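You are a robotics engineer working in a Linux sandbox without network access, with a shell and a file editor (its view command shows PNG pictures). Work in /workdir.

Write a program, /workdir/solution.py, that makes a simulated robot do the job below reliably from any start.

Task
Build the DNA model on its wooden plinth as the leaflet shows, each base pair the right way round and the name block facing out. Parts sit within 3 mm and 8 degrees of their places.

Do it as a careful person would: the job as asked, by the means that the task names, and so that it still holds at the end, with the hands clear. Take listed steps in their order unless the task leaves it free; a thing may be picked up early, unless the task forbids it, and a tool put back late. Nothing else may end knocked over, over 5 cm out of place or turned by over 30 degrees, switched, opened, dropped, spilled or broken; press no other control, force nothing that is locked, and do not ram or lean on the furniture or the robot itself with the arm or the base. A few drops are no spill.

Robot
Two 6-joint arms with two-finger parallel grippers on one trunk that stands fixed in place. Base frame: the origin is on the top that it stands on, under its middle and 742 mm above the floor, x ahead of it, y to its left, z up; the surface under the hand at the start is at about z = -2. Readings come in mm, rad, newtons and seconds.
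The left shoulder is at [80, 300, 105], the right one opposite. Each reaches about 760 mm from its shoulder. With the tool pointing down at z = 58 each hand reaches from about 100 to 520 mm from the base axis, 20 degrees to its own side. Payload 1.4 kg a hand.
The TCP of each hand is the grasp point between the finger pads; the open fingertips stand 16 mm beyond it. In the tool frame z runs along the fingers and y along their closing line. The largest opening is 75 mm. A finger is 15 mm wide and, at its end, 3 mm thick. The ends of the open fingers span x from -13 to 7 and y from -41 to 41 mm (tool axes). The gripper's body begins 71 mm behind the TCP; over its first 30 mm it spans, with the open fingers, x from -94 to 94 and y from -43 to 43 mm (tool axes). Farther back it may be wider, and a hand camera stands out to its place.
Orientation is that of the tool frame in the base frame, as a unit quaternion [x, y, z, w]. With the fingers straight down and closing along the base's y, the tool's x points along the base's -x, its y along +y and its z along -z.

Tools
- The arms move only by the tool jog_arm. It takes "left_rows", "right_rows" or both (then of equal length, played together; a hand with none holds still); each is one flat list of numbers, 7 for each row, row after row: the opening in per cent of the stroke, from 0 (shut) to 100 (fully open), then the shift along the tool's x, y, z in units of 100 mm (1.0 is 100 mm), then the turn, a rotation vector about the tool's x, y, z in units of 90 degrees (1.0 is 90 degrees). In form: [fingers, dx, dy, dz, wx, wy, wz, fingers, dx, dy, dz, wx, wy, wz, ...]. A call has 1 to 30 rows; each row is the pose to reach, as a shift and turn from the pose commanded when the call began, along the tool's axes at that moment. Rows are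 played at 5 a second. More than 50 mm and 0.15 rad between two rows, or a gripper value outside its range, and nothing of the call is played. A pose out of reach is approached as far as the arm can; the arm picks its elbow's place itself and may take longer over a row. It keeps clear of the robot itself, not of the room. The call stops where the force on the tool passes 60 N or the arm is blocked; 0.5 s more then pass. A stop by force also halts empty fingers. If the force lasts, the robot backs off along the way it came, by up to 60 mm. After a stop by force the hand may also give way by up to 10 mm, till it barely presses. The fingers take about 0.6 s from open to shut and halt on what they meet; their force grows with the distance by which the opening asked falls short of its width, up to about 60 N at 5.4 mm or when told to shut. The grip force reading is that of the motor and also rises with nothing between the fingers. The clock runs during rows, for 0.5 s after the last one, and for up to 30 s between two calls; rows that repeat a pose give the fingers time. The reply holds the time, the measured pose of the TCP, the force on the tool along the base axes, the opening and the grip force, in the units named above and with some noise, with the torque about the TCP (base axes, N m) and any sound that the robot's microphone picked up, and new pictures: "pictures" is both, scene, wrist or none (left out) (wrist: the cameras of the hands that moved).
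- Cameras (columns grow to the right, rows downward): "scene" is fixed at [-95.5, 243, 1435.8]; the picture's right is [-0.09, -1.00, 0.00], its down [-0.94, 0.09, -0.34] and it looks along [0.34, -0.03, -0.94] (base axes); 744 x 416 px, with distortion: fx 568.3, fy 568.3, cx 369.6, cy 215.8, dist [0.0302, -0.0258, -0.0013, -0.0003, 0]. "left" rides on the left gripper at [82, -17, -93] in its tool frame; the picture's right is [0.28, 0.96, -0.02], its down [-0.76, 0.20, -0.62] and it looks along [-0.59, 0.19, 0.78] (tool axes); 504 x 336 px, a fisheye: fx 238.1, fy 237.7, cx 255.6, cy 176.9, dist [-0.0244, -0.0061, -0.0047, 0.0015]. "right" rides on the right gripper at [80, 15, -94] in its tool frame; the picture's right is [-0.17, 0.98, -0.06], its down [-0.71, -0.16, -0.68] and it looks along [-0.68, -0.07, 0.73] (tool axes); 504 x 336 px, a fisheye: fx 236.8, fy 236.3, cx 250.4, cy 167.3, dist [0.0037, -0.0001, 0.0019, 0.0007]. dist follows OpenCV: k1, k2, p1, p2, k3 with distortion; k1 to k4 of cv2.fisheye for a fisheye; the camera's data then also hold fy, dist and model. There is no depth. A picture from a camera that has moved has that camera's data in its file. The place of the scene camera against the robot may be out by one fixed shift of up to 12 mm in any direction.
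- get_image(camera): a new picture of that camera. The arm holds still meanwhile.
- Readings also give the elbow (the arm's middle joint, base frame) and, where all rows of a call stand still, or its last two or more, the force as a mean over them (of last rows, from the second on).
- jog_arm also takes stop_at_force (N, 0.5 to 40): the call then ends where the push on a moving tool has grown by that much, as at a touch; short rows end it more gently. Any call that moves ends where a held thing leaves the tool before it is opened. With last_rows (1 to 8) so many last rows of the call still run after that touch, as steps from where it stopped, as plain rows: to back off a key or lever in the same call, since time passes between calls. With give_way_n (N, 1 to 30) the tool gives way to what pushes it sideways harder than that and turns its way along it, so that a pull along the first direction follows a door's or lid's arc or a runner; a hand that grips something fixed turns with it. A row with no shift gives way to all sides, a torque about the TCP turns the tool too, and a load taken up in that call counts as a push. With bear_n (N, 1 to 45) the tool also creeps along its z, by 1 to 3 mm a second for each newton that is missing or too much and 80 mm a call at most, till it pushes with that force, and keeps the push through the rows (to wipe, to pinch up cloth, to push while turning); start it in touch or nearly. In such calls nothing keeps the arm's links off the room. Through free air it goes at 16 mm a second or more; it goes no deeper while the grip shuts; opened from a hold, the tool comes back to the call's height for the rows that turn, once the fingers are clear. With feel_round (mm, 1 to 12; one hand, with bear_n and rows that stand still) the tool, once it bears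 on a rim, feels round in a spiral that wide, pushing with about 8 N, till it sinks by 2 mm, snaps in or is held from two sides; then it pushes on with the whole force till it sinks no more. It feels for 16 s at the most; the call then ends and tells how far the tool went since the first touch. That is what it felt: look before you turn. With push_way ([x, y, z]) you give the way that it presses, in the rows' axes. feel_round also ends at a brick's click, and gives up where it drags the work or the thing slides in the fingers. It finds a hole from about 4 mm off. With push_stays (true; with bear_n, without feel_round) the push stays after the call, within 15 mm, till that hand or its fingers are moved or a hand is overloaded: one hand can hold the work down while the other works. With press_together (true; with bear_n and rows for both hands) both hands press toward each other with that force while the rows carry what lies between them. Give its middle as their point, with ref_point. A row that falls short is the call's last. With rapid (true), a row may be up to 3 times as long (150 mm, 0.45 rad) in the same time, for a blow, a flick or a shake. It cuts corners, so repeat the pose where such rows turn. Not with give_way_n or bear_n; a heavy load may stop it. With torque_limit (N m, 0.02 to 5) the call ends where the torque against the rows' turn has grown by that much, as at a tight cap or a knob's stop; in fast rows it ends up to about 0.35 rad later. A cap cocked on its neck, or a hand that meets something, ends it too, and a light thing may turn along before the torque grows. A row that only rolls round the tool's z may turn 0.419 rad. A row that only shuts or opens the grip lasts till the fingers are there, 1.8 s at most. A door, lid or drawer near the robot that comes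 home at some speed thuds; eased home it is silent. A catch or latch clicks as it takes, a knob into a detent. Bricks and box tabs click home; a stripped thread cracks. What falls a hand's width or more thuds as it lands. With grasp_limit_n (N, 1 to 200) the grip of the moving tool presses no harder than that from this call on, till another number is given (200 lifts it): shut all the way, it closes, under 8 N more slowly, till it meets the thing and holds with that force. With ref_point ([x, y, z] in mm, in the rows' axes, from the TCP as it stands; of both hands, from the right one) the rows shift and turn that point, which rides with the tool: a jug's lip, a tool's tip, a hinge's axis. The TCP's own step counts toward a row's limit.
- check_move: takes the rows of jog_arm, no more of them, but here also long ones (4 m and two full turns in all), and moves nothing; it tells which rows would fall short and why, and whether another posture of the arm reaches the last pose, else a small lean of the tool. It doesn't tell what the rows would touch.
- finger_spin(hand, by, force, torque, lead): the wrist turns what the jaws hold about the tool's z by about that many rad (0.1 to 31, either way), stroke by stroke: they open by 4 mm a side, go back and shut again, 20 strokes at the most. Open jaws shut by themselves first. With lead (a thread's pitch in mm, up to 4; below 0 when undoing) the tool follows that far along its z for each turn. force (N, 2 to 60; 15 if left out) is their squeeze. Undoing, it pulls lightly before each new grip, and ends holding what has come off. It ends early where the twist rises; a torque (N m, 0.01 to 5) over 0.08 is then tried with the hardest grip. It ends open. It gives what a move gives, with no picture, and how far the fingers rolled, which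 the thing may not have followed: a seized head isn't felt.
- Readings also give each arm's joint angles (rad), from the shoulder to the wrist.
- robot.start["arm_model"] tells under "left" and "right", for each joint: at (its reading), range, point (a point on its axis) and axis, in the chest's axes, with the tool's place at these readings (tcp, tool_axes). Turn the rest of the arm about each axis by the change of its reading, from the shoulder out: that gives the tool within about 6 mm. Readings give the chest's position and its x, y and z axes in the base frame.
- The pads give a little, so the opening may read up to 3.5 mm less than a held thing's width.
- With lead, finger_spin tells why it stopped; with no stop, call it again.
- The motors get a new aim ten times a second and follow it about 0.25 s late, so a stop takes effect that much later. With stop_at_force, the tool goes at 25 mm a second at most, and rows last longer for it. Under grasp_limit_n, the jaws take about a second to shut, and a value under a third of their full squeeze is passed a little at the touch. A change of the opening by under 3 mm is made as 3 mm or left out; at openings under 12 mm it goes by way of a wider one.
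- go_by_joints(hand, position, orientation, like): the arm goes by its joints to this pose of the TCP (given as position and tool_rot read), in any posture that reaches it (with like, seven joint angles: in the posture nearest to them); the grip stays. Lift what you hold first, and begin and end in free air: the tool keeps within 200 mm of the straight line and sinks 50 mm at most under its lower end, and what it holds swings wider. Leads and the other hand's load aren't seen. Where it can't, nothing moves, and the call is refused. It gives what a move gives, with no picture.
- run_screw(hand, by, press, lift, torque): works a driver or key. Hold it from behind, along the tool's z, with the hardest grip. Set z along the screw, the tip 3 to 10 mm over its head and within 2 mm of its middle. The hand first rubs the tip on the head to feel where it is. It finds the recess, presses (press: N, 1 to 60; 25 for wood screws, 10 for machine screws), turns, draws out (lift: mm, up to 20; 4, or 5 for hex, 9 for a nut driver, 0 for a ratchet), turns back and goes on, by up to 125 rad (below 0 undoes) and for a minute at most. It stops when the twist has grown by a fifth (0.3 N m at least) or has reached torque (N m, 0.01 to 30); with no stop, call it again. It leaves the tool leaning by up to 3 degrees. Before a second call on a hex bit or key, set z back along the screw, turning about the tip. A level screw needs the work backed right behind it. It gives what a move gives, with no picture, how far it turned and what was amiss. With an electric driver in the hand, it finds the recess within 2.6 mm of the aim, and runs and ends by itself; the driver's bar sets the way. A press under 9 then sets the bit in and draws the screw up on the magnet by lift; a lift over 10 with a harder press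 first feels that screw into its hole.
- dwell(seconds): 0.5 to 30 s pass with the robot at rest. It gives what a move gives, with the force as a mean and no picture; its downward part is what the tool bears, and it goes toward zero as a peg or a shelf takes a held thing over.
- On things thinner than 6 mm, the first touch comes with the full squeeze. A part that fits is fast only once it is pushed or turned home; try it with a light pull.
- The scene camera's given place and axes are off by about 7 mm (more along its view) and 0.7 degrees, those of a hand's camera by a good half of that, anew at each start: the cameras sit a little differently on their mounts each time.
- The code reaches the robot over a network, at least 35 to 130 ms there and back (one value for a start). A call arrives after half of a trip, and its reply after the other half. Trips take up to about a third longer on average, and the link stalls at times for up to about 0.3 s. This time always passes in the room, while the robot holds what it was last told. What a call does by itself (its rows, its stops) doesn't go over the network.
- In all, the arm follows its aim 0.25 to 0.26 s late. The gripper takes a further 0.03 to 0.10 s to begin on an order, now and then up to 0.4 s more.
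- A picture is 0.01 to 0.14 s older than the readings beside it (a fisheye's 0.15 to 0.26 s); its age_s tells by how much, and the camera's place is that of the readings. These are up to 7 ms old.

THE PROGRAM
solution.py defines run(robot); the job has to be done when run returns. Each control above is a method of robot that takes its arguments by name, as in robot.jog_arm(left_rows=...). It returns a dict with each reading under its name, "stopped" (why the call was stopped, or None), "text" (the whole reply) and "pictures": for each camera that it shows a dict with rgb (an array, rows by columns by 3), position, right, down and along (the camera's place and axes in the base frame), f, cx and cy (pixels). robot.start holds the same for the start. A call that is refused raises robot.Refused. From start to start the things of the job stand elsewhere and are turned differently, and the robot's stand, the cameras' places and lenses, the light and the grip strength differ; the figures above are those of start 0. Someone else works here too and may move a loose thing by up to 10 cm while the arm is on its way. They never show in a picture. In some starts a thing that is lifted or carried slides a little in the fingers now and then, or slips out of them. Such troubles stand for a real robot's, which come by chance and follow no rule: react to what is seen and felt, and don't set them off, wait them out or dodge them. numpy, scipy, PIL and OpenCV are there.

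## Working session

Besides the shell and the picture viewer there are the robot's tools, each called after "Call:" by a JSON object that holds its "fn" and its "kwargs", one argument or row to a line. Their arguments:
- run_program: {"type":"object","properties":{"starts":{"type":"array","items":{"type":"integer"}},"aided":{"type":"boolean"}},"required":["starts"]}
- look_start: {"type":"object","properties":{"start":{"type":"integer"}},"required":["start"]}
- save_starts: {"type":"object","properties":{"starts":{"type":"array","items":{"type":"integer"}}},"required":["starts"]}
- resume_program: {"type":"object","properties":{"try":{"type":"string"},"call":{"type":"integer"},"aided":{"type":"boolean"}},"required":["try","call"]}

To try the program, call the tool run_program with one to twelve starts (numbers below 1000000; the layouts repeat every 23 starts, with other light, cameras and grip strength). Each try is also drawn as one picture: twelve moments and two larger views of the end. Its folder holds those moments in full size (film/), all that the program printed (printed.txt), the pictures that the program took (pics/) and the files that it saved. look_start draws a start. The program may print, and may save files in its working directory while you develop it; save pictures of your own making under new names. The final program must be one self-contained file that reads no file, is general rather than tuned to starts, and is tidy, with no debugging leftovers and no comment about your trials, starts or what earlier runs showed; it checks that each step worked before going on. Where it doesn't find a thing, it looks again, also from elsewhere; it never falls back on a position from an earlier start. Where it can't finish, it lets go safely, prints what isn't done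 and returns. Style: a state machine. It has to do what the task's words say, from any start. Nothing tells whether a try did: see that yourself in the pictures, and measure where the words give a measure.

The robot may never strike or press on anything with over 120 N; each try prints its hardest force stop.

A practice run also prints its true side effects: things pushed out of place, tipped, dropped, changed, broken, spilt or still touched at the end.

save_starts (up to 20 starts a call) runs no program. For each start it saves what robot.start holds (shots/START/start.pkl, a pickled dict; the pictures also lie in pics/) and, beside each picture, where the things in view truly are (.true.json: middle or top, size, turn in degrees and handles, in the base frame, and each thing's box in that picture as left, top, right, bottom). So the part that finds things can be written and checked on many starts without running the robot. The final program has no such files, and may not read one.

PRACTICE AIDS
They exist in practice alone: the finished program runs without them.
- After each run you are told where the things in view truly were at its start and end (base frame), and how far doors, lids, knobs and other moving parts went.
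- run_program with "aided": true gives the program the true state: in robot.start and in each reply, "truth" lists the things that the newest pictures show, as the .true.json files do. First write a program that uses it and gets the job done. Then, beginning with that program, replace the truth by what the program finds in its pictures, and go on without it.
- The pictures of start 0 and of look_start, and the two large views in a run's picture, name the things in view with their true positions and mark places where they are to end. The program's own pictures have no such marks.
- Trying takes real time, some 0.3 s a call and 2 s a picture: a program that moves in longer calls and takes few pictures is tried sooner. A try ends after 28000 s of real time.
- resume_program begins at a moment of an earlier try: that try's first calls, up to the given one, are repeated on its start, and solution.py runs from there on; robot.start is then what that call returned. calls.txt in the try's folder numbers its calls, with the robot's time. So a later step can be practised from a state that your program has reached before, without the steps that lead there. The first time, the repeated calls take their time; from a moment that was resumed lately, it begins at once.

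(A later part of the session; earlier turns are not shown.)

Call:
{"fn": "run_program", "kwargs": {
  "starts": [123,124,125,126,127,128],
  "aided": true
}}

```text
start 123: the program ran to its end; ended at 194 s after 77 calls; force stops 0; side effects: none; picture: runs/032_start123/film.png
truly, at the start (base frame, mm): model plinth middle [306.0, 185.0, 19.0], turned 153.0 degrees; name block middle [281.0, -181.0, 3.0], turned -24.0 degrees; backbone rung middle [305.0, 586.0, 6.0], turned 7.0 degrees; green and red base pair middle [300.0, 35.0, -2.0], turned 157.0 degrees; backbone rung middle [237.0, 328.0, 6.0], turned -21.0 degrees; green and red base pair middle [112.0, -62.0, -2.0], turned 160.0 degrees; backbone rung middle [287.0, 445.0, 6.0], turned -7.0 degrees; yellow and blue base pair middle [220.0, 109.0, -2.0], turned -19.0 degrees; backbone rung middle [329.0, 695.0, 6.0], turned 62.0 degrees; yellow and blue base pair middle [448.0, -98.0, -2.0], turned -10.0 degrees; backbone rung middle [452.0, 349.0, 6.0], turned -27.0 degrees; yellow and blue base pair middle [222.0, -67.0, -2.0], turned 6.0 degrees; backbone rung middle [468.0, 407.0, 6.0], turned 166.0 degrees; green and red base pair middle [424.0, 108.0, -2.0], turned -6.0 degrees; backbone rung middle [608.0, 418.0, 6.0], turned 0.0 degrees; green and red base pair middle [406.0, 29.0, -2.0], turned -8.0 degrees
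truly, at the end (base frame, mm): model plinth middle [306.0, 185.0, 19.0], turned 153.0 degrees; name block middle [281.0, -181.0, 3.0], turned -24.0 degrees; backbone rung middle [305.0, 586.0, 6.0], turned 7.0 degrees; green and red base pair middle [300.0, 35.0, -2.0], turned 157.0 degrees; backbone rung middle [237.0, 328.0, 6.0], turned -21.0 degrees; green and red base pair middle [112.0, -62.0, -2.0], turned 160.0 degrees; backbone rung middle [287.0, 445.0, 6.0], turned -7.0 degrees; yellow and blue base pair middle [216.0, 102.0, -2.0], turned -16.0 degrees; backbone rung middle [329.0, 695.0, 6.0], turned 62.0 degrees; yellow and blue base pair middle [448.0, -98.0, -2.0], turned -10.0 degrees; backbone rung middle [452.0, 349.0, 6.0], turned -27.0 degrees; backbone rung middle [468.0, 407.0, 6.0], turned 166.0 degrees; green and red base pair middle [424.0, 108.0, -2.0], turned -6.0 degrees; backbone rung middle [608.0, 418.0, 6.0], turned 0.0 degrees; green and red base pair middle [406.0, 29.0, -2.0], turned -8.0 degrees; backbone rung middle [597.0, 586.0, 6.0], turned -157.0 degrees
3 moves 3 setbacks; Not done: cap is not in.

start 124: the program ran to its end; ended at 250 s after 47 calls; force stops 0; side effects: none; picture: runs/032_start124/film.png
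truly, at the start (base frame, mm): model plinth middle [340.0, 187.0, 21.0], turned -105.0 degrees; name block middle [375.0, -141.0, 3.0], turned -15.0 degrees; backbone rung middle [190.0, 325.0, 6.0], turned 84.0 degrees; green and red base pair middle [228.0, -78.0, -3.0], turned 2.0 degrees; backbone rung middle [335.0, 420.0, 6.0], turned -47.0 degrees; green and red base pair middle [161.0, 37.0, -3.0], turned -30.0 degrees; backbone rung middle [273.0, 541.0, 6.0], turned -11.0 degrees; yellow and blue base pair middle [243.0, -31.0, -3.0], turned 167.0 degrees; backbone rung middle [414.0, 684.0, 6.0], turned 144.0 degrees; yellow and blue base pair middle [410.0, -42.0, -3.0], turned 179.0 degrees; backbone rung middle [489.0, 308.0, 6.0], turned -27.0 degrees; yellow and blue base pair middle [318.0, 79.0, -3.0], turned 174.0 degrees; backbone rung middle [523.0, 418.0, 6.0], turned -2.0 degrees; green and red base pair middle [375.0, -94.0, -3.0], turned -4.0 degrees; backbone rung middle [465.0, 503.0, 6.0], turned -6.0 degrees; green and red base pair middle [383.0, 11.0, -3.0], turned -2.0 degrees
truly, at the end (base frame, mm): model plinth middle [340.0, 187.0, 21.0], turned -105.0 degrees; name block middle [375.0, -141.0, 3.0], turned -15.0 degrees; backbone rung middle [190.0, 325.0, 6.0], turned 84.0 degrees; green and red base pair middle [228.0, -78.0, -3.0], turned 2.0 degrees; backbone rung middle [335.0, 420.0, 6.0], turned -47.0 degrees; green and red base pair middle [161.0, 37.0, -3.0], turned -30.0 degrees; backbone rung middle [273.0, 541.0, 6.0], turned -11.0 degrees; yellow and blue base pair middle [243.0, -31.0, -3.0], turned 167.0 degrees; backbone rung middle [414.0, 684.0, 6.0], turned 144.0 degrees; yellow and blue base pair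 middle [410.0, -42.0, -3.0], turned 179.0 degrees; backbone rung middle [489.0, 308.0, 6.0], turned -27.0 degrees; yellow and blue base pair middle [318.0, 79.0, -3.0], turned 174.0 degrees; backbone rung middle [523.0, 418.0, 6.0], turned -2.0 degrees; green and red base pair middle [375.0, -94.0, -3.0], turned -4.0 degrees; backbone rung middle [465.0, 503.0, 6.0], turned -6.0 degrees; green and red base pair middle [383.0, 11.0, -3.0], turned -2.0 degrees
1 moves 11 setbacks; Not done: cap is not in.

start 125: the program ran to its end; ended at 490 s after 167 calls; force stops 0; side effects: none; picture: runs/032_start125/film.png
truly, at the start (base frame, mm): model plinth middle [372.0, -162.0, 20.0], turned -73.0 degrees; name block middle [535.0, -498.0, 3.0], turned -57.0 degrees; backbone rung middle [168.0, -82.0, 6.0], turned -174.0 degrees; green and red base pair middle [217.0, -393.0, -2.0], turned 13.0 degrees; backbone rung middle [343.0, 10.0, 6.0], turned 2.0 degrees; green and red base pair middle [448.0, -266.0, -2.0], turned -175.0 degrees; backbone rung middle [406.0, 317.0, 6.0], turned 15.0 degrees; yellow and blue base pair middle [214.0, -284.0, -2.0], turned 26.0 degrees; backbone rung middle [143.0, 118.0, 6.0], turned 96.0 degrees; yellow and blue base pair middle [487.0, -396.0, -2.0], turned 15.0 degrees; backbone rung middle [518.0, -134.0, 6.0], turned -107.0 degrees; yellow and blue base pair middle [320.0, -331.0, -2.0], turned -153.0 degrees; backbone rung middle [341.0, 146.0, 6.0], turned -160.0 degrees; green and red base pair middle [425.0, -326.0, -2.0], turned -180.0 degrees; backbone rung middle [556.0, 31.0, 6.0], turned 9.0 degrees; green and red base pair middle [245.0, -457.0, -2.0], turned -159.0 degrees
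truly, at the end (base frame, mm): model plinth middle [372.0, -162.0, 20.0], turned -73.0 degrees; name block middle [535.0, -498.0, 3.0], turned -57.0 degrees; backbone rung middle [159.0, -124.0, 6.0], turned 72.0 degrees; green and red base pair middle [217.0, -393.0, -2.0], turned 13.0 degrees; backbone rung middle [343.0, 10.0, 6.0], turned 2.0 degrees; green and red base pair middle [448.0, -266.0, -2.0], turned -175.0 degrees; backbone rung middle [406.0, 317.0, 6.0], turned 15.0 degrees; yellow and blue base pair middle [214.0, -284.0, -2.0], turned 26.0 degrees; backbone rung middle [143.0, 118.0, 6.0], turned 96.0 degrees; yellow and blue base pair middle [487.0, -396.0, -2.0], turned 15.0 degrees; backbone rung middle [518.0, -134.0, 6.0], turned -107.0 degrees; yellow and blue base pair middle [320.0, -331.0, -2.0], turned -153.0 degrees; backbone rung middle [341.0, 146.0, 6.0], turned -160.0 degrees; green and red base pair middle [425.0, -326.0, -2.0], turned -180.0 degrees; backbone rung middle [556.0, 31.0, 6.0], turned 9.0 degrees; green and red base pair middle [245.0, -457.0, -2.0], turned -159.0 degrees
17 moves 13 setbacks; Not done: cap is not in.

start 126: the program ran to its end; ended at 143 s after 66 calls; force stops 0; side effects: none; picture: runs/032_start126/film.png
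truly, at the start (base frame, mm): model plinth middle [306.0, -232.0, 18.0], turned -94.0 degrees; name block middle [380.0, -599.0, 2.0], turned 5.0 degrees; backbone rung middle [216.0, -100.0, 5.0], turned -7.0 degrees; green and red base pair middle [123.0, -441.0, -3.0], turned 25.0 degrees; backbone rung middle [290.0, -19.0, 5.0], turned -24.0 degrees; green and red base pair middle [438.0, -469.0, -3.0], turned -179.0 degrees; backbone rung middle [189.0, -209.0, 5.0], turned 98.0 degrees; yellow and blue base pair middle [230.0, -519.0, -3.0], turned -178.0 degrees; backbone rung middle [272.0, 99.0, 5.0], turned 176.0 degrees; yellow and blue base pair middle [359.0, -521.0, -3.0], turned 171.0 degrees; backbone rung middle [419.0, -290.0, 5.0], turned -83.0 degrees; yellow and blue base pair middle [245.0, -408.0, -3.0], turned -159.0 degrees; backbone rung middle [465.0, 77.0, 5.0], turned -89.0 degrees; green and red base pair middle [280.0, -581.0, -3.0], turned -21.0 degrees; backbone rung middle [427.0, 322.0, 5.0], turned -2.0 degrees; green and red base pair middle [432.0, -422.0, -3.0], turned -7.0 degrees
truly, at the end (base frame, mm): model plinth middle [306.0, -232.0, 18.0], turned -94.0 degrees; name block middle [380.0, -599.0, 2.0], turned 5.0 degrees; backbone rung middle [216.0, -100.0, 5.0], turned -7.0 degrees; green and red base pair middle [123.0, -441.0, -3.0], turned 25.0 degrees; backbone rung middle [290.0, -19.0, 5.0], turned -24.0 degrees; green and red base pair middle [438.0, -469.0, -3.0], turned -179.0 degrees; backbone rung middle [189.0, -209.0, 5.0], turned 98.0 degrees; yellow and blue base pair middle [230.0, -519.0, -3.0], turned -178.0 degrees; backbone rung middle [275.0, 104.0, 5.0], turned 172.0 degrees; yellow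 and blue base pair middle [359.0, -521.0, -3.0], turned 171.0 degrees; backbone rung middle [419.0, -290.0, 5.0], turned -83.0 degrees; yellow and blue base pair middle [245.0, -408.0, -3.0], turned -159.0 degrees; backbone rung middle [465.0, 77.0, 5.0], turned -89.0 degrees; green and red base pair middle [280.0, -581.0, -3.0], turned -21.0 degrees; backbone rung middle [427.0, 322.0, 5.0], turned -2.0 degrees; green and red base pair middle [432.0, -422.0, -3.0], turned -7.0 degrees
2 moves 2 setbacks; Not done: cap is not in.

start 127: the program ran to its end; ended at 122 s after 56 calls; force stops 0; side effects: dna knob on the floor; picture: runs/032_start127/film.png
truly, at the start (base frame, mm): model plinth middle [357.0, -66.0, 19.0], turned -98.0 degrees; name block middle [403.0, -441.0, 2.0], turned -9.0 degrees; backbone rung middle [126.0, -127.0, 5.0], turned -59.0 degrees; green and red base pair middle [224.0, -376.0, -3.0], turned 15.0 degrees; backbone rung middle [268.0, 92.0, 5.0], turned -154.0 degrees; green and red base pair middle [297.0, -243.0, -3.0], turned -2.0 degrees; backbone rung middle [239.0, 198.0, 5.0], turned -178.0 degrees; yellow and blue base pair middle [448.0, -267.0, -3.0], turned -163.0 degrees; backbone rung middle [195.0, 412.0, 5.0], turned 68.0 degrees; yellow and blue base pair middle [510.0, -133.0, -3.0], turned 19.0 degrees; backbone rung middle [497.0, -44.0, 5.0], turned -65.0 degrees; yellow and blue base pair middle [336.0, -207.0, -3.0], turned 178.0 degrees; backbone rung middle [386.0, 175.0, 5.0], turned 84.0 degrees; green and red base pair middle [447.0, -350.0, -3.0], turned 0.0 degrees; backbone rung middle [603.0, 200.0, 5.0], turned 156.0 degrees; green and red base pair middle [457.0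, -222.0, -3.0], turned 8.0 degrees
truly, at the end (base frame, mm): model plinth middle [357.0, -66.0, 19.0], turned -98.0 degrees; name block middle [403.0, -441.0, 2.0], turned -9.0 degrees; backbone rung middle [126.0, -127.0, 5.0], turned -59.0 degrees; green and red base pair middle [224.0, -376.0, -3.0], turned 15.0 degrees; backbone rung middle [268.0, 92.0, 5.0], turned -154.0 degrees; green and red base pair middle [297.0, -243.0, -3.0], turned -2.0 degrees; backbone rung middle [239.0, 198.0, 5.0], turned -178.0 degrees; yellow and blue base pair middle [448.0, -267.0, -3.0], turned -163.0 degrees; backbone rung middle [195.0, 412.0, 5.0], turned 68.0 degrees; yellow and blue base pair middle [510.0, -133.0, -3.0], turned 19.0 degrees; backbone rung middle [497.0, -44.0, 5.0], turned -65.0 degrees; yellow and blue base pair middle [336.0, -207.0, -3.0], turned 178.0 degrees; backbone rung middle [386.0, 175.0, 5.0], turned 84.0 degrees; green and red base pair middle [447.0, -350.0, -3.0], turned 0.0 degrees; backbone rung middle [603.0, 200.0, 5.0], turned 156.0 degrees; green and red base pair middle [457.0, -222.0, -3.0], turned 8.0 degrees
1 moves 1 setbacks; Not done: cap is not in.

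start 128: the program ran to its end; ended at 193 s after 78 calls; force stops 0; side effects: none; picture: runs/032_start128/film.png
truly, at the start (base frame, mm): model plinth middle [241.0, 120.0, 19.0], turned 81.0 degrees; name block middle [346.0, -266.0, 1.0], turned -45.0 degrees; backbone rung middle [374.0, 252.0, 4.0], turned 0.0 degrees; green and red base pair middle [262.0, -92.0, -5.0], turned -177.0 degrees; backbone rung middle [264.0, 282.0, 4.0], turned -92.0 degrees; green and red base pair middle [382.0, -150.0, -5.0], turned -178.0 degrees; backbone rung middle [309.0, 421.0, 4.0], turned -22.0 degrees; yellow and blue base pair middle [118.0, -63.0, -5.0], turned 177.0 degrees; backbone rung middle [375.0, 521.0, 4.0], turned -16.0 degrees; yellow and blue base pair middle [391.0, 74.0, -5.0], turned -35.0 degrees; backbone rung middle [445.0, 146.0, 4.0], turned 146.0 degrees; yellow and blue base pair middle [177.0, -140.0, -5.0], turned 7.0 degrees; backbone rung middle [497.0, 330.0, 4.0], turned -3.0 degrees; green and red base pair middle [407.0, -192.0, -5.0], turned 0.0 degrees; backbone rung middle [609.0, 378.0, 4.0], turned 142.0 degrees; green and red base pair middle [394.0, 0.0, -5.0], turned -9.0 degrees
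truly, at the end (base frame, mm): model plinth middle [241.0, 120.0, 19.0], turned 81.0 degrees; name block middle [346.0, -266.0, 1.0], turned -45.0 degrees; backbone rung middle [374.0, 252.0, 4.0], turned 0.0 degrees; green and red base pair middle [262.0, -92.0, -5.0], turned -177.0 degrees; backbone rung middle [264.0, 282.0, 4.0], turned -92.0 degrees; green and red base pair middle [382.0, -150.0, -5.0], turned -178.0 degrees; backbone rung middle [309.0, 421.0, 4.0], turned -22.0 degrees; yellow and blue base pair middle [118.0, -63.0, -5.0], turned 177.0 degrees; backbone rung middle [375.0, 521.0, 4.0], turned -16.0 degrees; yellow and blue base pair middle [391.0, 74.0, -5.0], turned -35.0 degrees; backbone rung middle [445.0, 146.0, 4.0], turned 146.0 degrees; yellow and blue base pair middle [177.0, -140.0, -5.0], turned 7.0 degrees; backbone rung middle [497.0, 330.0, 4.0], turned -3.0 degrees; green and red base pair middle [407.0, -192.0, -5.0], turned 0.0 degrees; backbone rung middle [609.0, 378.0, 4.0], turned 142.0 degrees; green and red base pair middle [394.0, 0.0, -5.0], turned -9.0 degrees
4 moves 4 setbacks; Not done: cap is not in.
```

```bash
cd /workdir && sh dev/keep.sh; ls runs | tail -8; wc -l src/*; cat dev/cap.py; cat dev/mk.sh dev/keep.sh
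```

```text
032
031_start210
031_start211
032_start123
032_start124
032_start125
032_start126
032_start127
032_start128
   103 src/a_geometry.py
   154 src/b_solids.py
   114 src/c_kit.py
   240 src/d_view.py
    84 src/f_kinematics.py
   110 src/g_arm.py
   328 src/h_world.py
   315 src/i_look.py
   154 src/j_leaflet.py
   166 src/k_room.py
   302 src/l_plan.py
   205 src/m_skills.py
   511 src/n_machine.py
  2786 total

# harness: only the cap; it is dropped over free table NDROP times, each after it was taken upright again
NDROP=5; DROPPED=[0]
leaflet_steps=lambda strand:[Step("cap",CAP,shift(z=PLINTH_HUB+100),2.3,None,snug=4.7)]
def _true():
    for n,k,o in REC.log[::-1][:12]:
        for t in (o.get('truth') or []) if isinstance(o,dict) else []:
            if 'knob' in t['name']: return f"TRUE {t['centre']} tilt {t['tilt']}"
def _fs(s):
    b,w,h=s.body,s.world,s.move.hand; rng=globals().setdefault('RNG',np.random.default_rng(int(np.asarray(REC.start['pictures']['left']['rgb']).sum())))
    print('  HARNESS TAKEN',DROPPED[0],'setbacks',s.setbacks,_true())
    if DROPPED[0]>=NDROP: return s.finish
    P=b.free_postures(h,1.6,1.2,12000); T=h.chain(P)[0]@s.move.part.local; xy=T[:,:2,3]
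    free=cdist(xy,[p.pose()[:2,3] for p in w.parts if p is not s.move.part]).min(1).clip(0,120)
    inner=np.all([w.is_table(xy+d) for d in((50,0),(-50,0),(0,50),(0,-50))],0)
    for k in np.argsort(-(free+1000*inner+rng.normal(0,5,len(P))-1000*(T[:,2,3]>240)))[:6]:
        if b.set_out(h,P[k]): break
    DROPPED[0]+=1; s.setbacks=0
    print('  HARNESS DROP',len(REC.log),T[k,:3,3].round(),'tilt',round(tilt_of(T[k])/DEG))
    b.set_jaws(h,45); b.set_jaws(h,0)
    raise Setback('harness drop')
Builder.find_slot=_fs
_wrap(Builder,'grasp',lambda s:DEBUG('GRASP believed tilt',tilt_of(s.move.part.pose())/DEG,_true()))
cd /workdir; cat src/*.py dev/rec.py $@ > solution.py; python -c "import ast;ast.parse(open('solution.py').read())"; cp solution.py /tmp/last_solution.py
cd /workdir; n=$(ls runs | tail -1 | cut -d_ -f1); for d in runs/${n}_*; do cp -n solution.py $d/; done; echo $n
```

```bash
cd /workdir && for d in runs/032_start*; do echo == $d; grep -E "HARNESS|GRASP|Setback|ADD cap|LOSE|MOVE|not found" $d/trace.txt | cut -c1-190 | head -30; done
```

```text
== runs/032_start123
[7] t=18 MOVE right cap [ 523. -183.   -5.] -> [180.   0.] w 28.1 lean 5
  [10] GRASP believed tilt 0.02 None 
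  HARNESS TAKEN 0 setbacks 0 None
  HARNESS DROP 16 [157. 213. 197.] tilt 62
Setback: harness drop
  [17] LOSE cap [158. 213. 198.] 3 
  [23] LOSE G-C pair [218. 109.  -5.] 5 
  [27] ADD cap [256. 114.  -5.] 0.01 
[27] t=68 MOVE left cap [256. 114.  -5.] -> [440. 260.] w 28.1 lean 0
  [29] LOSE cap [256. 114.  -5.] 1 
Setback: the cap is not where it was
  [31] ADD cap [251. 118.   6.] 24.92 
[35] t=88 MOVE right cap [252. 118.   5.] -> RESCUE tilt 25 w 28.1 lean -53
  [39] LOSE cap [251. 118.   5.] 2 
Setback: the cap is not where it was
The cap was not found.
== runs/032_start124
[7] t=18 MOVE right cap [ 434. -219.   -7.] -> [120. -40.] w 31.2 lean 0
  [10] GRASP believed tilt 0.03 None 
  HARNESS TAKEN 0 setbacks 0 None
  HARNESS DROP 16 [421. 103. 183.] tilt 53
Setback: harness drop
  [17] LOSE cap [422. 101. 180.] 6 
  [19] ADD cap [500. 131.  -7.] 0.00 
Setback: no hand can bring cap to its place
Setback: no hand can bring cap to its place
Setback: no hand can bring cap to its place
Setback: no hand can bring cap to its place
Setback: no hand can bring cap to its place
Setback: no hand can bring cap to its place
Setback: no hand can bring cap to its place
Setback: no hand can bring cap to its place
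Setback: no hand can bring cap to its place
Setback: no hand can bring cap to its place
== runs/032_start125
[7] t=18 MOVE right cap [ 242. -610.   -6.] -> [ 240. -600.] w 29.0 lean 0
  [10] GRASP believed tilt 0.02 None 
  HARNESS TAKEN 0 setbacks 0 None
  HARNESS DROP 15 [ 291. -583.  215.] tilt 50
Setback: harness drop
  [16] LOSE cap [ 292. -582.  214.] 5 
  [22] ADD cap [ 399. -589.   -5.] 0.01 
[22] t=55 MOVE right cap [ 400. -589.   -5.] -> [ 300. -580.] w 28.9 lean -15
  [24] LOSE cap [ 400. -589.   -6.] 1 
Setback: the cap is not where it was
  [26] ADD cap [ 400. -592.    7.] 89.18 
[28] t=69 MOVE right cap [ 399. -590.    9.] -> RESCUE tilt 91 w 28.9 lean 73
  [31] GRASP believed tilt 91.56 None 
  [37] LOSE cap [ 302. -585.    8.] 6 
  [38] ADD cap [ 303. -588.   -5.] 0.02 
[38] t=105 MOVE right cap [ 303. -588.   -5.] -> [ 300. -580.] w 28.9 lean 0
  [41] GRASP believed tilt 0.02 None 
  HARNESS TAKEN 1 setbacks 2 None
  HARNESS DROP 47 [229.  38. 206.] tilt 87
Setback: harness drop
  [48] LOSE cap [228.  38. 204.] 3 
  [58] ADD cap [201. -73.  -5.] 0.01 
[58] t=153 MOVE left cap [201. -73.  -5.] -> [180.   0.] w 29.0 lean 5
  [61] LOSE rung [169. -81.  -6.] 4 
  [62] LOSE cap [195. -69.  -6.] 2 
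Setback: the cap is not where it was
  [64] ADD cap [200. -69.   3.] 4.23 
[69] t=184 MOVE right cap [200. -69.   2.] -> RESCUE tilt 2 w 29.0 lean -0
  [72] GRASP believed tilt 5.92 None 
[81] t=222 MOVE right cap [ 302. -581.   -6.] -> [ 300. -580.] w 29.0 lean 0
== runs/032_start126
[7] t=19 MOVE right cap [ 235. -655.   -7.] -> [ 220. -640.] w 26.9 lean -5
  [10] GRASP believed tilt 0.01 None 
  HARNESS TAKEN 0 setbacks 0 None
  HARNESS DROP 16 [158.  32. 168.] tilt 28
Setback: harness drop
  [17] LOSE cap [160.  32. 167.] 6 
  [19] LOSE rung [273.  99.  -7.] 6 
  [19] ADD cap [258.  77.  -7.] 0.00 
[19] t=50 MOVE right cap [258.  77.  -7.] -> [140.  40.] w 27.0 lean -10
  [22] GRASP believed tilt 0.01 None 
  HARNESS TAKEN 1 setbacks 1 None
  HARNESS DROP 27 [137.  38. 214.] tilt 36
Setback: harness drop
  [28] LOSE cap [138.  38. 211.] 3 
The cap was not found.
== runs/032_start127
[7] t=17 MOVE right cap [ 533. -208.   -7.] -> [200. -40.] w 28.6 lean -20
  [10] GRASP believed tilt 0.01 None 
  HARNESS TAKEN 0 setbacks 0 None
  HARNESS DROP 15 [225. -24. 226.] tilt 20
Setback: harness drop
  [16] LOSE cap [225. -24. 226.] 4 
The cap was not found.
== runs/032_start128
[7] t=17 MOVE right cap [ 541. -298.   -9.] -> [300. -20.] w 30.4 lean -20
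  [10] GRASP believed tilt 0.03 None 
  HARNESS TAKEN 0 setbacks 0 None
  HARNESS DROP 15 [113.  75. 206.] tilt 53
Setback: harness drop
  [16] LOSE cap [114.  74. 205.] 7 
  [20] ADD cap [135. 129.  -8.] 0.01 
[20] t=47 MOVE left cap [135. 129.  -8.] -> [460. 420.] w 30.4 lean -5
  [24] LOSE cap [135. 129.  -8.] 1 
Setback: the cap is not where it was
  [26] ADD cap [118.  89.   5.] 71.41 
[28] t=68 MOVE right cap [112.  80.   5.] -> RESCUE tilt 55 w 30.4 lean -49
  [32] LOSE cap [113.  80.   5.] 2 
Setback: the cap is not where it was
  [34] ADD cap [98. 50. 10.] 107.56 
[36] t=98 MOVE right cap [94. 41.  8.] -> RESCUE tilt 93 w 30.4 lean 87
  [38] LOSE cap [94. 41.  8.] 2 
Setback: the cap is not where it was
The cap was not found.
```

```bash
cd /workdir && cat src/b_solids.py src/c_kit.py
```

```text
# ---------------------------------------------------------------------------
# Solid models
# ---------------------------------------------------------------------------

(UNKNOWN, TABLE, FINGER, GREY, PURPLE, ORANGE, GREEN, RED, YELLOW, BLUE, WOOD, STEEL, WHITE,
 BLACK) = range(14)

# How each material looks from above, as a share of the table's white.
PAINT = np.array([
    (0.5, 0.5, 0.5), (0.92, 0.92, 0.92), (0.22, 0.23, 0.22), (0.48, 0.52, 0.57),
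    (0.42, 0.27, 0.72), (0.95, 0.42, 0.22), (0.25, 0.60, 0.27), (0.88, 0.25, 0.27),
    (1.12, 0.92, 0.22), (0.18, 0.36, 0.82), (0.62, 0.45, 0.30), (0.62, 0.65, 0.72),
    (0.85, 0.87, 0.87), (0.18, 0.18, 0.19)])


def rectangle(x0, x1, y0, y1, z):
    return [(x0, y0, z), (x1, y0, z), (x1, y1, z), (x0, y1, z)]


def box(x0, x1, y0, y1, z0, z1):
    return np.array(rectangle(x0, x1, y0, y1, z0) + rectangle(x0, x1, y0, y1, z1), float)


def lathe(*rings, sides=20):
    """The corners of a solid of revolution, given as (radius, height) rings."""
    a = np.arange(sides) * 2 * np.pi / sides
    return np.vstack([np.c_[r * np.cos(a), r * np.sin(a), np.full(sides, z)] for r, z in rings])


def rod(start, end, radius):
    axis = np.subtract(end, start)
    side = unit(np.cross(axis, UP))
    frame = pose(np.c_[side, np.cross(unit(axis), side), unit(axis)], start)
    return apply(frame, lathe((radius, 0.0), (radius, np.linalg.norm(axis)), sides=10))


def peg(half_x, half_y, z0, z1, chamfer):
    x, y = half_x - chamfer, half_y - chamfer
    return np.vstack([box(-half_x, half_x, -half_y, half_y, z0, z1 - chamfer),
                      rectangle(-x, x, -y, y, z1)])


class Shape:
    """Convex solids (corners, material) and balls (centre, radius, material) in one frame."""

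    def __init__(self, solids, balls=(), spacing=1.5):
        self.material = np.array([s[1] for s in solids] + [b[2] for b in balls])
        self.solid_count = len(solids)
        hulls = [ConvexHull(s[0]) for s in solids]
        middles = [(h.min_bound + h.max_bound) / 2 for h in hulls]
        self.centres = np.array(middles + [b[0] for b in balls], float)
        self.radii = np.array([np.linalg.norm(h.points - m, axis=1).max()
                               for h, m in zip(hulls, middles)] + [b[1] for b in balls])
        faces = [np.unique(h.equations.round(6) + 0.0, axis=0) for h in hulls]
        most = max(len(f) for f in faces)
        self.planes = np.array([np.resize(f, (most, 4)) for f in faces])
        self.corners = np.vstack([h.points for h in hulls])
        self.corner_material = np.repeat(self.material[:len(hulls)], [len(h.points) for h in hulls])
        self.reach = max([np.linalg.norm(self.corners, axis=1).max()]
                         + [np.linalg.norm(b[0]) + b[1] for b in balls])
        self._sample_edges(hulls, spacing)
        self._sample_inside()

    def _sample_inside(self):
        spots = [self.corners] + [self.centres[self.solid_count:] + way * self.radii[self.solid_count:, None]
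                                  for way in (-1, 1)]
        self.low, self.high = np.vstack(spots).min(0), np.vstack(spots).max(0)
        spots = np.random.default_rng(0).uniform(self.low, self.high, (600, 3))
        eye = UP * 20 * self.reach
        rays = unit(spots - eye)
        ray, depth, solid, _ = self.cast(eye, rays)
        self.spots = (eye + rays[ray] * (depth[:, None] + 2.0))[:120]
        self.spot_materials = self.material[solid][:120]

    def _sample_edges(self, hulls, spacing):
        rows, first = [], 0
        for number, hull in enumerate(hulls):
            for face, corner in itertools.product(range(len(hull.simplices)), range(3)):
                other = hull.neighbors[face, corner]
                a, b = hull.equations[face, :3], hull.equations[other, :3]
                if other < face or a @ b > 0.9999:
                    continue
                i, j = np.delete(hull.simplices[face], corner)
                count = max(1, int(np.linalg.norm(hull.points[i] - hull.points[j]) / spacing))
                rows += [(first + i, first + j, number, (k + 0.5) / count, *a, *b)
                         for k in range(count)]
            first += len(hull.points)
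        rows = np.array(rows)
        self.edge_ends, self.edge_solid = rows[:, :2].astype(int), rows[:, 2].astype(int)
        self.edge_share, self.face_a, self.face_b = rows[:, 3:4], rows[:, 4:7], rows[:, 7:10]
        start, end = self.corners[self.edge_ends.T]
        self.edge_points = start + (end - start) * self.edge_share
        self.edge_ways = unit(end - start)
        self.edge_sharp = (self.face_a * self.face_b).sum(1) < 0.5

    @functools.cache
    def beads(self, spacing):
        """Balls (x, y, z, radius) along the shape's edges, that stand for it in tests for room."""
        points = np.vstack([self.corners[self.corner_material != UNKNOWN],
                            self.edge_points[self.material[self.edge_solid] != UNKNOWN]])
        points = points[np.unique(np.floor(points / spacing), axis=0, return_index=True)[1]]
        return np.vstack([np.pad(points, ((0, 0), (0, 1))), np.c_[self.centres, self.radii][self.solid_count:]])

    def contour(self, eye):
        """Points, directions and solids of the edges that may show from the eye."""
        sight = self.edge_points - eye
        a, b = (sight * self.face_a).sum(1) < 0, (sight * self.face_b).sum(1) < 0
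        shown = np.flatnonzero((a ^ b) | (a & b & self.edge_sharp))
        points, ways = [self.edge_points[shown]], [self.edge_ways[shown]]
        solids = [self.edge_solid[shown]]
        angles = np.arange(24)[:, None] * np.pi / 12
        for k in range(self.solid_count, len(self.radii)):
            axis, radius = self.centres[k] - eye, self.radii[k]
            ratio = radius / np.linalg.norm(axis)
            u = unit(np.cross(axis, (0.3, 0.5, 0.1)))
            v = np.cross(unit(axis), u)
            ring = np.sqrt(max(1 - ratio ** 2, 0.0)) * (np.cos(angles) * u + np.sin(angles) * v)
            points.append(self.centres[k] + radius * (ring - ratio * unit(axis)))
            ways.append(np.cos(angles) * v - np.sin(angles) * u)
            solids.append(np.full(len(angles), k))
        return np.vstack(points), np.vstack(ways), np.concatenate(solids)

    def cast(self, eye, rays):
        """For the rays that hit: their numbers, the depth, the solid and its normal there."""
        offset = self.centres - eye
        along = rays @ offset.T
        room = self.radii ** 2 - (offset ** 2).sum(1) + along ** 2
        ray, solid = np.nonzero((room > 0) & (along > -self.radii))
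        depth = along[ray, solid] - np.sqrt(room[ray, solid])
        normal = (rays[ray] * depth[:, None] - offset[solid]) / self.radii[solid, None]
        flat = np.flatnonzero(solid < self.solid_count)
        if len(flat):
            faces = self.planes[solid[flat], :, :3]
            slope = np.einsum("mpj,mj->mp", faces, rays[ray[flat]]) + 1e-12
            meet = -(self.planes[..., :3] @ eye + self.planes[..., 3])[solid[flat]] / slope
            entries = np.where(slope < 0, meet, -np.inf)
            face, rows = entries.argmax(1), np.arange(len(flat))
            entry, leave = entries[rows, face], np.where(slope > 0, meet, np.inf).min(1)
            depth[flat] = np.where(entry < leave, entry, -1.0)
            normal[flat] = faces[rows, face]
        order = np.flatnonzero(depth > 0)
        order = order[np.argsort(depth[order])]
        nearest = order[np.unique(ray[order], return_index=True)[1]]
        return ray[nearest], depth[nearest], solid[nearest], normal[nearest]

    def distance(self, points):
        """How far each point lies outside the shape, at the least."""
        far = np.linalg.norm(points[:, None] - self.centres, axis=2) - self.radii
        planes = (points @ self.planes[..., :3].reshape(-1, 3).T + self.planes[..., 3].ravel())
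        planes = planes.reshape(len(points), *self.planes.shape[:2]).max(2)
        far[:, :self.solid_count] = np.maximum(far[:, :self.solid_count], planes)
        return far.min(1)


# ---------------------------------------------------------------------------
# The kit at its nominal size, and the gripper
# ---------------------------------------------------------------------------

# The leaflet's strand from the plinth up, and where its first base points on the plinth.
STRAND = "ATGGCTAAC"
FIRST_TURN, TWIST, RISE = -20 * DEG, 36 * DEG, 18.7
HUB_HEIGHT, PAIR_HEIGHT, PEG_TOP = 9.7, 8.1, 25.8
PLINTH_TOP, PLINTH_HUB, FRAME_Y = 20.8, 46.1, -53.0


def rung_shape():
    solids = [(lathe((15, 0), (15, HUB_HEIGHT)), GREY), (peg(8, 5, HUB_HEIGHT, PEG_TOP, 1.9), GREY)]
    balls = []
    sugar, phosphate = (55, 0, 9.5), (52.6, 16.05, 18.45)
    backbone = [(54.15, -9.95, 3.9), sugar, phosphate, (50.1, 22.8, 22.2)]
    for T in (turn(), turn(z=np.pi)):
        solids.append((apply(T, box(12, 55, -3.9, 3.9, 2.0, 7.7)), GREY))
        solids += [(apply(T, rod(a, b, 3.5)), PURPLE) for a, b in zip(backbone, backbone[1:])]
        balls += [(apply(T, sugar), 8.1, PURPLE), (apply(T, phosphate), 5.65, ORANGE)]
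    return Shape(solids, balls)


def pair_shape(long_colour, short_colour):
    def end(x):
        outline = ((abs(x), 10.8), (37, 10.8), (43.75, 5.8))
        return np.vstack([box(a, a, -b, b, 0, PAIR_HEIGHT) for a, b in outline]) * (np.sign(x), 1, 1)

    walls = ((-8.3, 8.3, 5.4, 10.8), (-8.3, 8.3, -10.8, -5.4), (-12, -8.3, -10.8, 10.8))
    return Shape([(end(8.3), long_colour), (end(-12), short_colour)]
                 + [(box(*wall, 0, PAIR_HEIGHT), long_colour) for wall in walls])


def plinth_shape():
    slab = np.vstack([peg(69.6, 69.6, 4.5, PLINTH_TOP, 1.5), rectangle(-65, 65, -65, 65, 0)])
    disc = lathe((29.8, PLINTH_TOP), (29.8, 23.3), (28.05, 28.9), sides=32)
    frame = ((-39.8, 39.8, 8.55, 12.4), (-39.8, 39.8, -12.4, -8.55), (35.9, 39.8, -8.55, 8.55),
             (-39.8, -35.9, -8.55, 8.55))
    return Shape([(slab, WOOD), (disc, STEEL), (lathe((15.05, 28.9), (15.05, PLINTH_HUB)), GREY),
                  (apply(turn(z=FIRST_TURN - TWIST), peg(8, 5.1, PLINTH_HUB, 52.7, 1.6)), GREY)]
                 + [(box(*wall, PLINTH_TOP, 26.3) + (0, FRAME_Y, 0), STEEL) for wall in frame])


def finger_shape(side):
    """A finger in the tool's axes with its pad at y = 0, and the gripper's body behind it."""
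    sections = [rectangle(-5.4, 6.3, 0, 2.7, 16), rectangle(-28.9, 5.7, 0.8, 7.6, -10.7),
                rectangle(-62.3, 7.1, 3.4, 23, -47.5)]
    solids = [(sections[0] + sections[1], FINGER), (sections[1] + sections[2], FINGER),
              (box(-64, 8, -1, 27, -75, -46), UNKNOWN), (box(-94, 8, -45, 28, -100, -59), UNKNOWN)]
    return Shape([(np.multiply(corners, (1, side, 1)), material) for corners, material in solids])


class Kind:
    """A sort of part.

    symmetry, fit_symmetry: the turn about its z after which it looks, and sits, the same.
    patches: (material, middle, least and most area) of the colour patches that betray it.
    grips: for each turn of the jaws about its z, in degrees, its width between them.
    tip_height: how far the fingertips stay above its foot.
    handles: boxes whose faces the jaws can pinch, however the part lies.
    """

    def __init__(self, name, shape, symmetries, patches, grips=None, tip_height=0.0, handles=()):
        self.name, self.shape, self.patches = name, shape, patches
        self.symmetry, self.fit_symmetry = np.multiply(symmetries, DEG)
        self.grips, self.tip_height, self.handles = grips, tip_height, handles


def pair_kind(name, long_colour, short_colour):
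    patches = [(long_colour, (17, 0, 6), 250, 2500), (short_colour, (-27, 0, 6), 150, 1500)]
    return Kind(name, pair_shape(long_colour, short_colour), (360, 360), patches, {0: 21.6, 180: 21.6}, 1.7,
                [box(-37, 37, -10.8, 10.8, 0, PAIR_HEIGHT)])


RUNG = Kind("rung", rung_shape(), (180, 180), [(PURPLE, (55, 0, 10), 70, 700)],
            {0: 10, 90: 16, 180: 10, 270: 16}, HUB_HEIGHT + 2.5,
            [box(-8, 8, -5, 5, HUB_HEIGHT, 24), box(-46, 46, -3.9, 3.9, 2.0, 7.7)])
PAIR_AT, PAIR_GC = pair_kind("A-T pair", GREEN, RED), pair_kind("G-C pair", YELLOW, BLUE)
PLINTH = Kind("plinth", plinth_shape(), (360, 360), [(WOOD, (0, 0, 14), 4000, 30000)])
BLOCK = Kind("name block", Shape([(box(-35, 35, -8, 8, 0, 18.9), WHITE)]), (180, 360), [],
             {0: 16, 180: 16}, 9.0, [box(-35, 35, -8, 8, 0, 18.9)])
CAP = Kind("cap", Shape([(lathe((14.6, 0), (14.6, 15.8), (11.9, 20.5), (6, 23.6)), BLACK)]), (0.1, 180),
           [(BLACK, (0, 0, 11), 350, 1300)], dict.fromkeys(range(0, 360, 30), 29.2), 4.0,
           [box(-14.6, 14.6, -3, 3, 0, 15.8), box(-3, 3, -14.6, 14.6, 0, 15.8)])
PAIRS = (PAIR_AT, PAIR_GC)
KINDS = (PLINTH, RUNG, PAIR_AT, PAIR_GC, CAP, BLOCK)
FINGERS = {side: finger_shape(side) for side in (1, -1)}


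class Step:
    """One part to add, and its place on the plinth.

    snug: how far above its place the part binds, so that it has to be pressed from there on.
    entry: from how far above that its seat guides it.
    under: the step that adds its seat.
    """

    def __init__(self, name, kind, place, entry, under=None, snug=0.0):
        self.name, self.kind, self.place = name, kind, place
        self.entry, self.under, self.snug, self.part = entry, under, snug, None


def leaflet_steps(strand):
    steps, rung = [Step("name block", BLOCK, shift(0, FRAME_Y, PLINTH_TOP), 5.5)], None
    place = shift(z=PLINTH_HUB) @ turn(z=FIRST_TURN)
    for layer, base in enumerate(strand, 1):
        rung = Step("rung %d" % layer, RUNG, place, PEG_TOP - RISE, rung)
        way_round = turn(z=0 if base in "AG" else np.pi)
        steps += [rung, Step("base pair %d" % layer, PAIR_AT if base in "AT" else PAIR_GC,
                             place @ shift(z=HUB_HEIGHT) @ way_round, PEG_TOP - HUB_HEIGHT, rung)]
        place = place @ shift(z=RISE) @ turn(z=TWIST)
    return steps + [Step("cap", CAP, rung.place @ shift(z=RISE), 2.3, rung, snug=4.7)]
```

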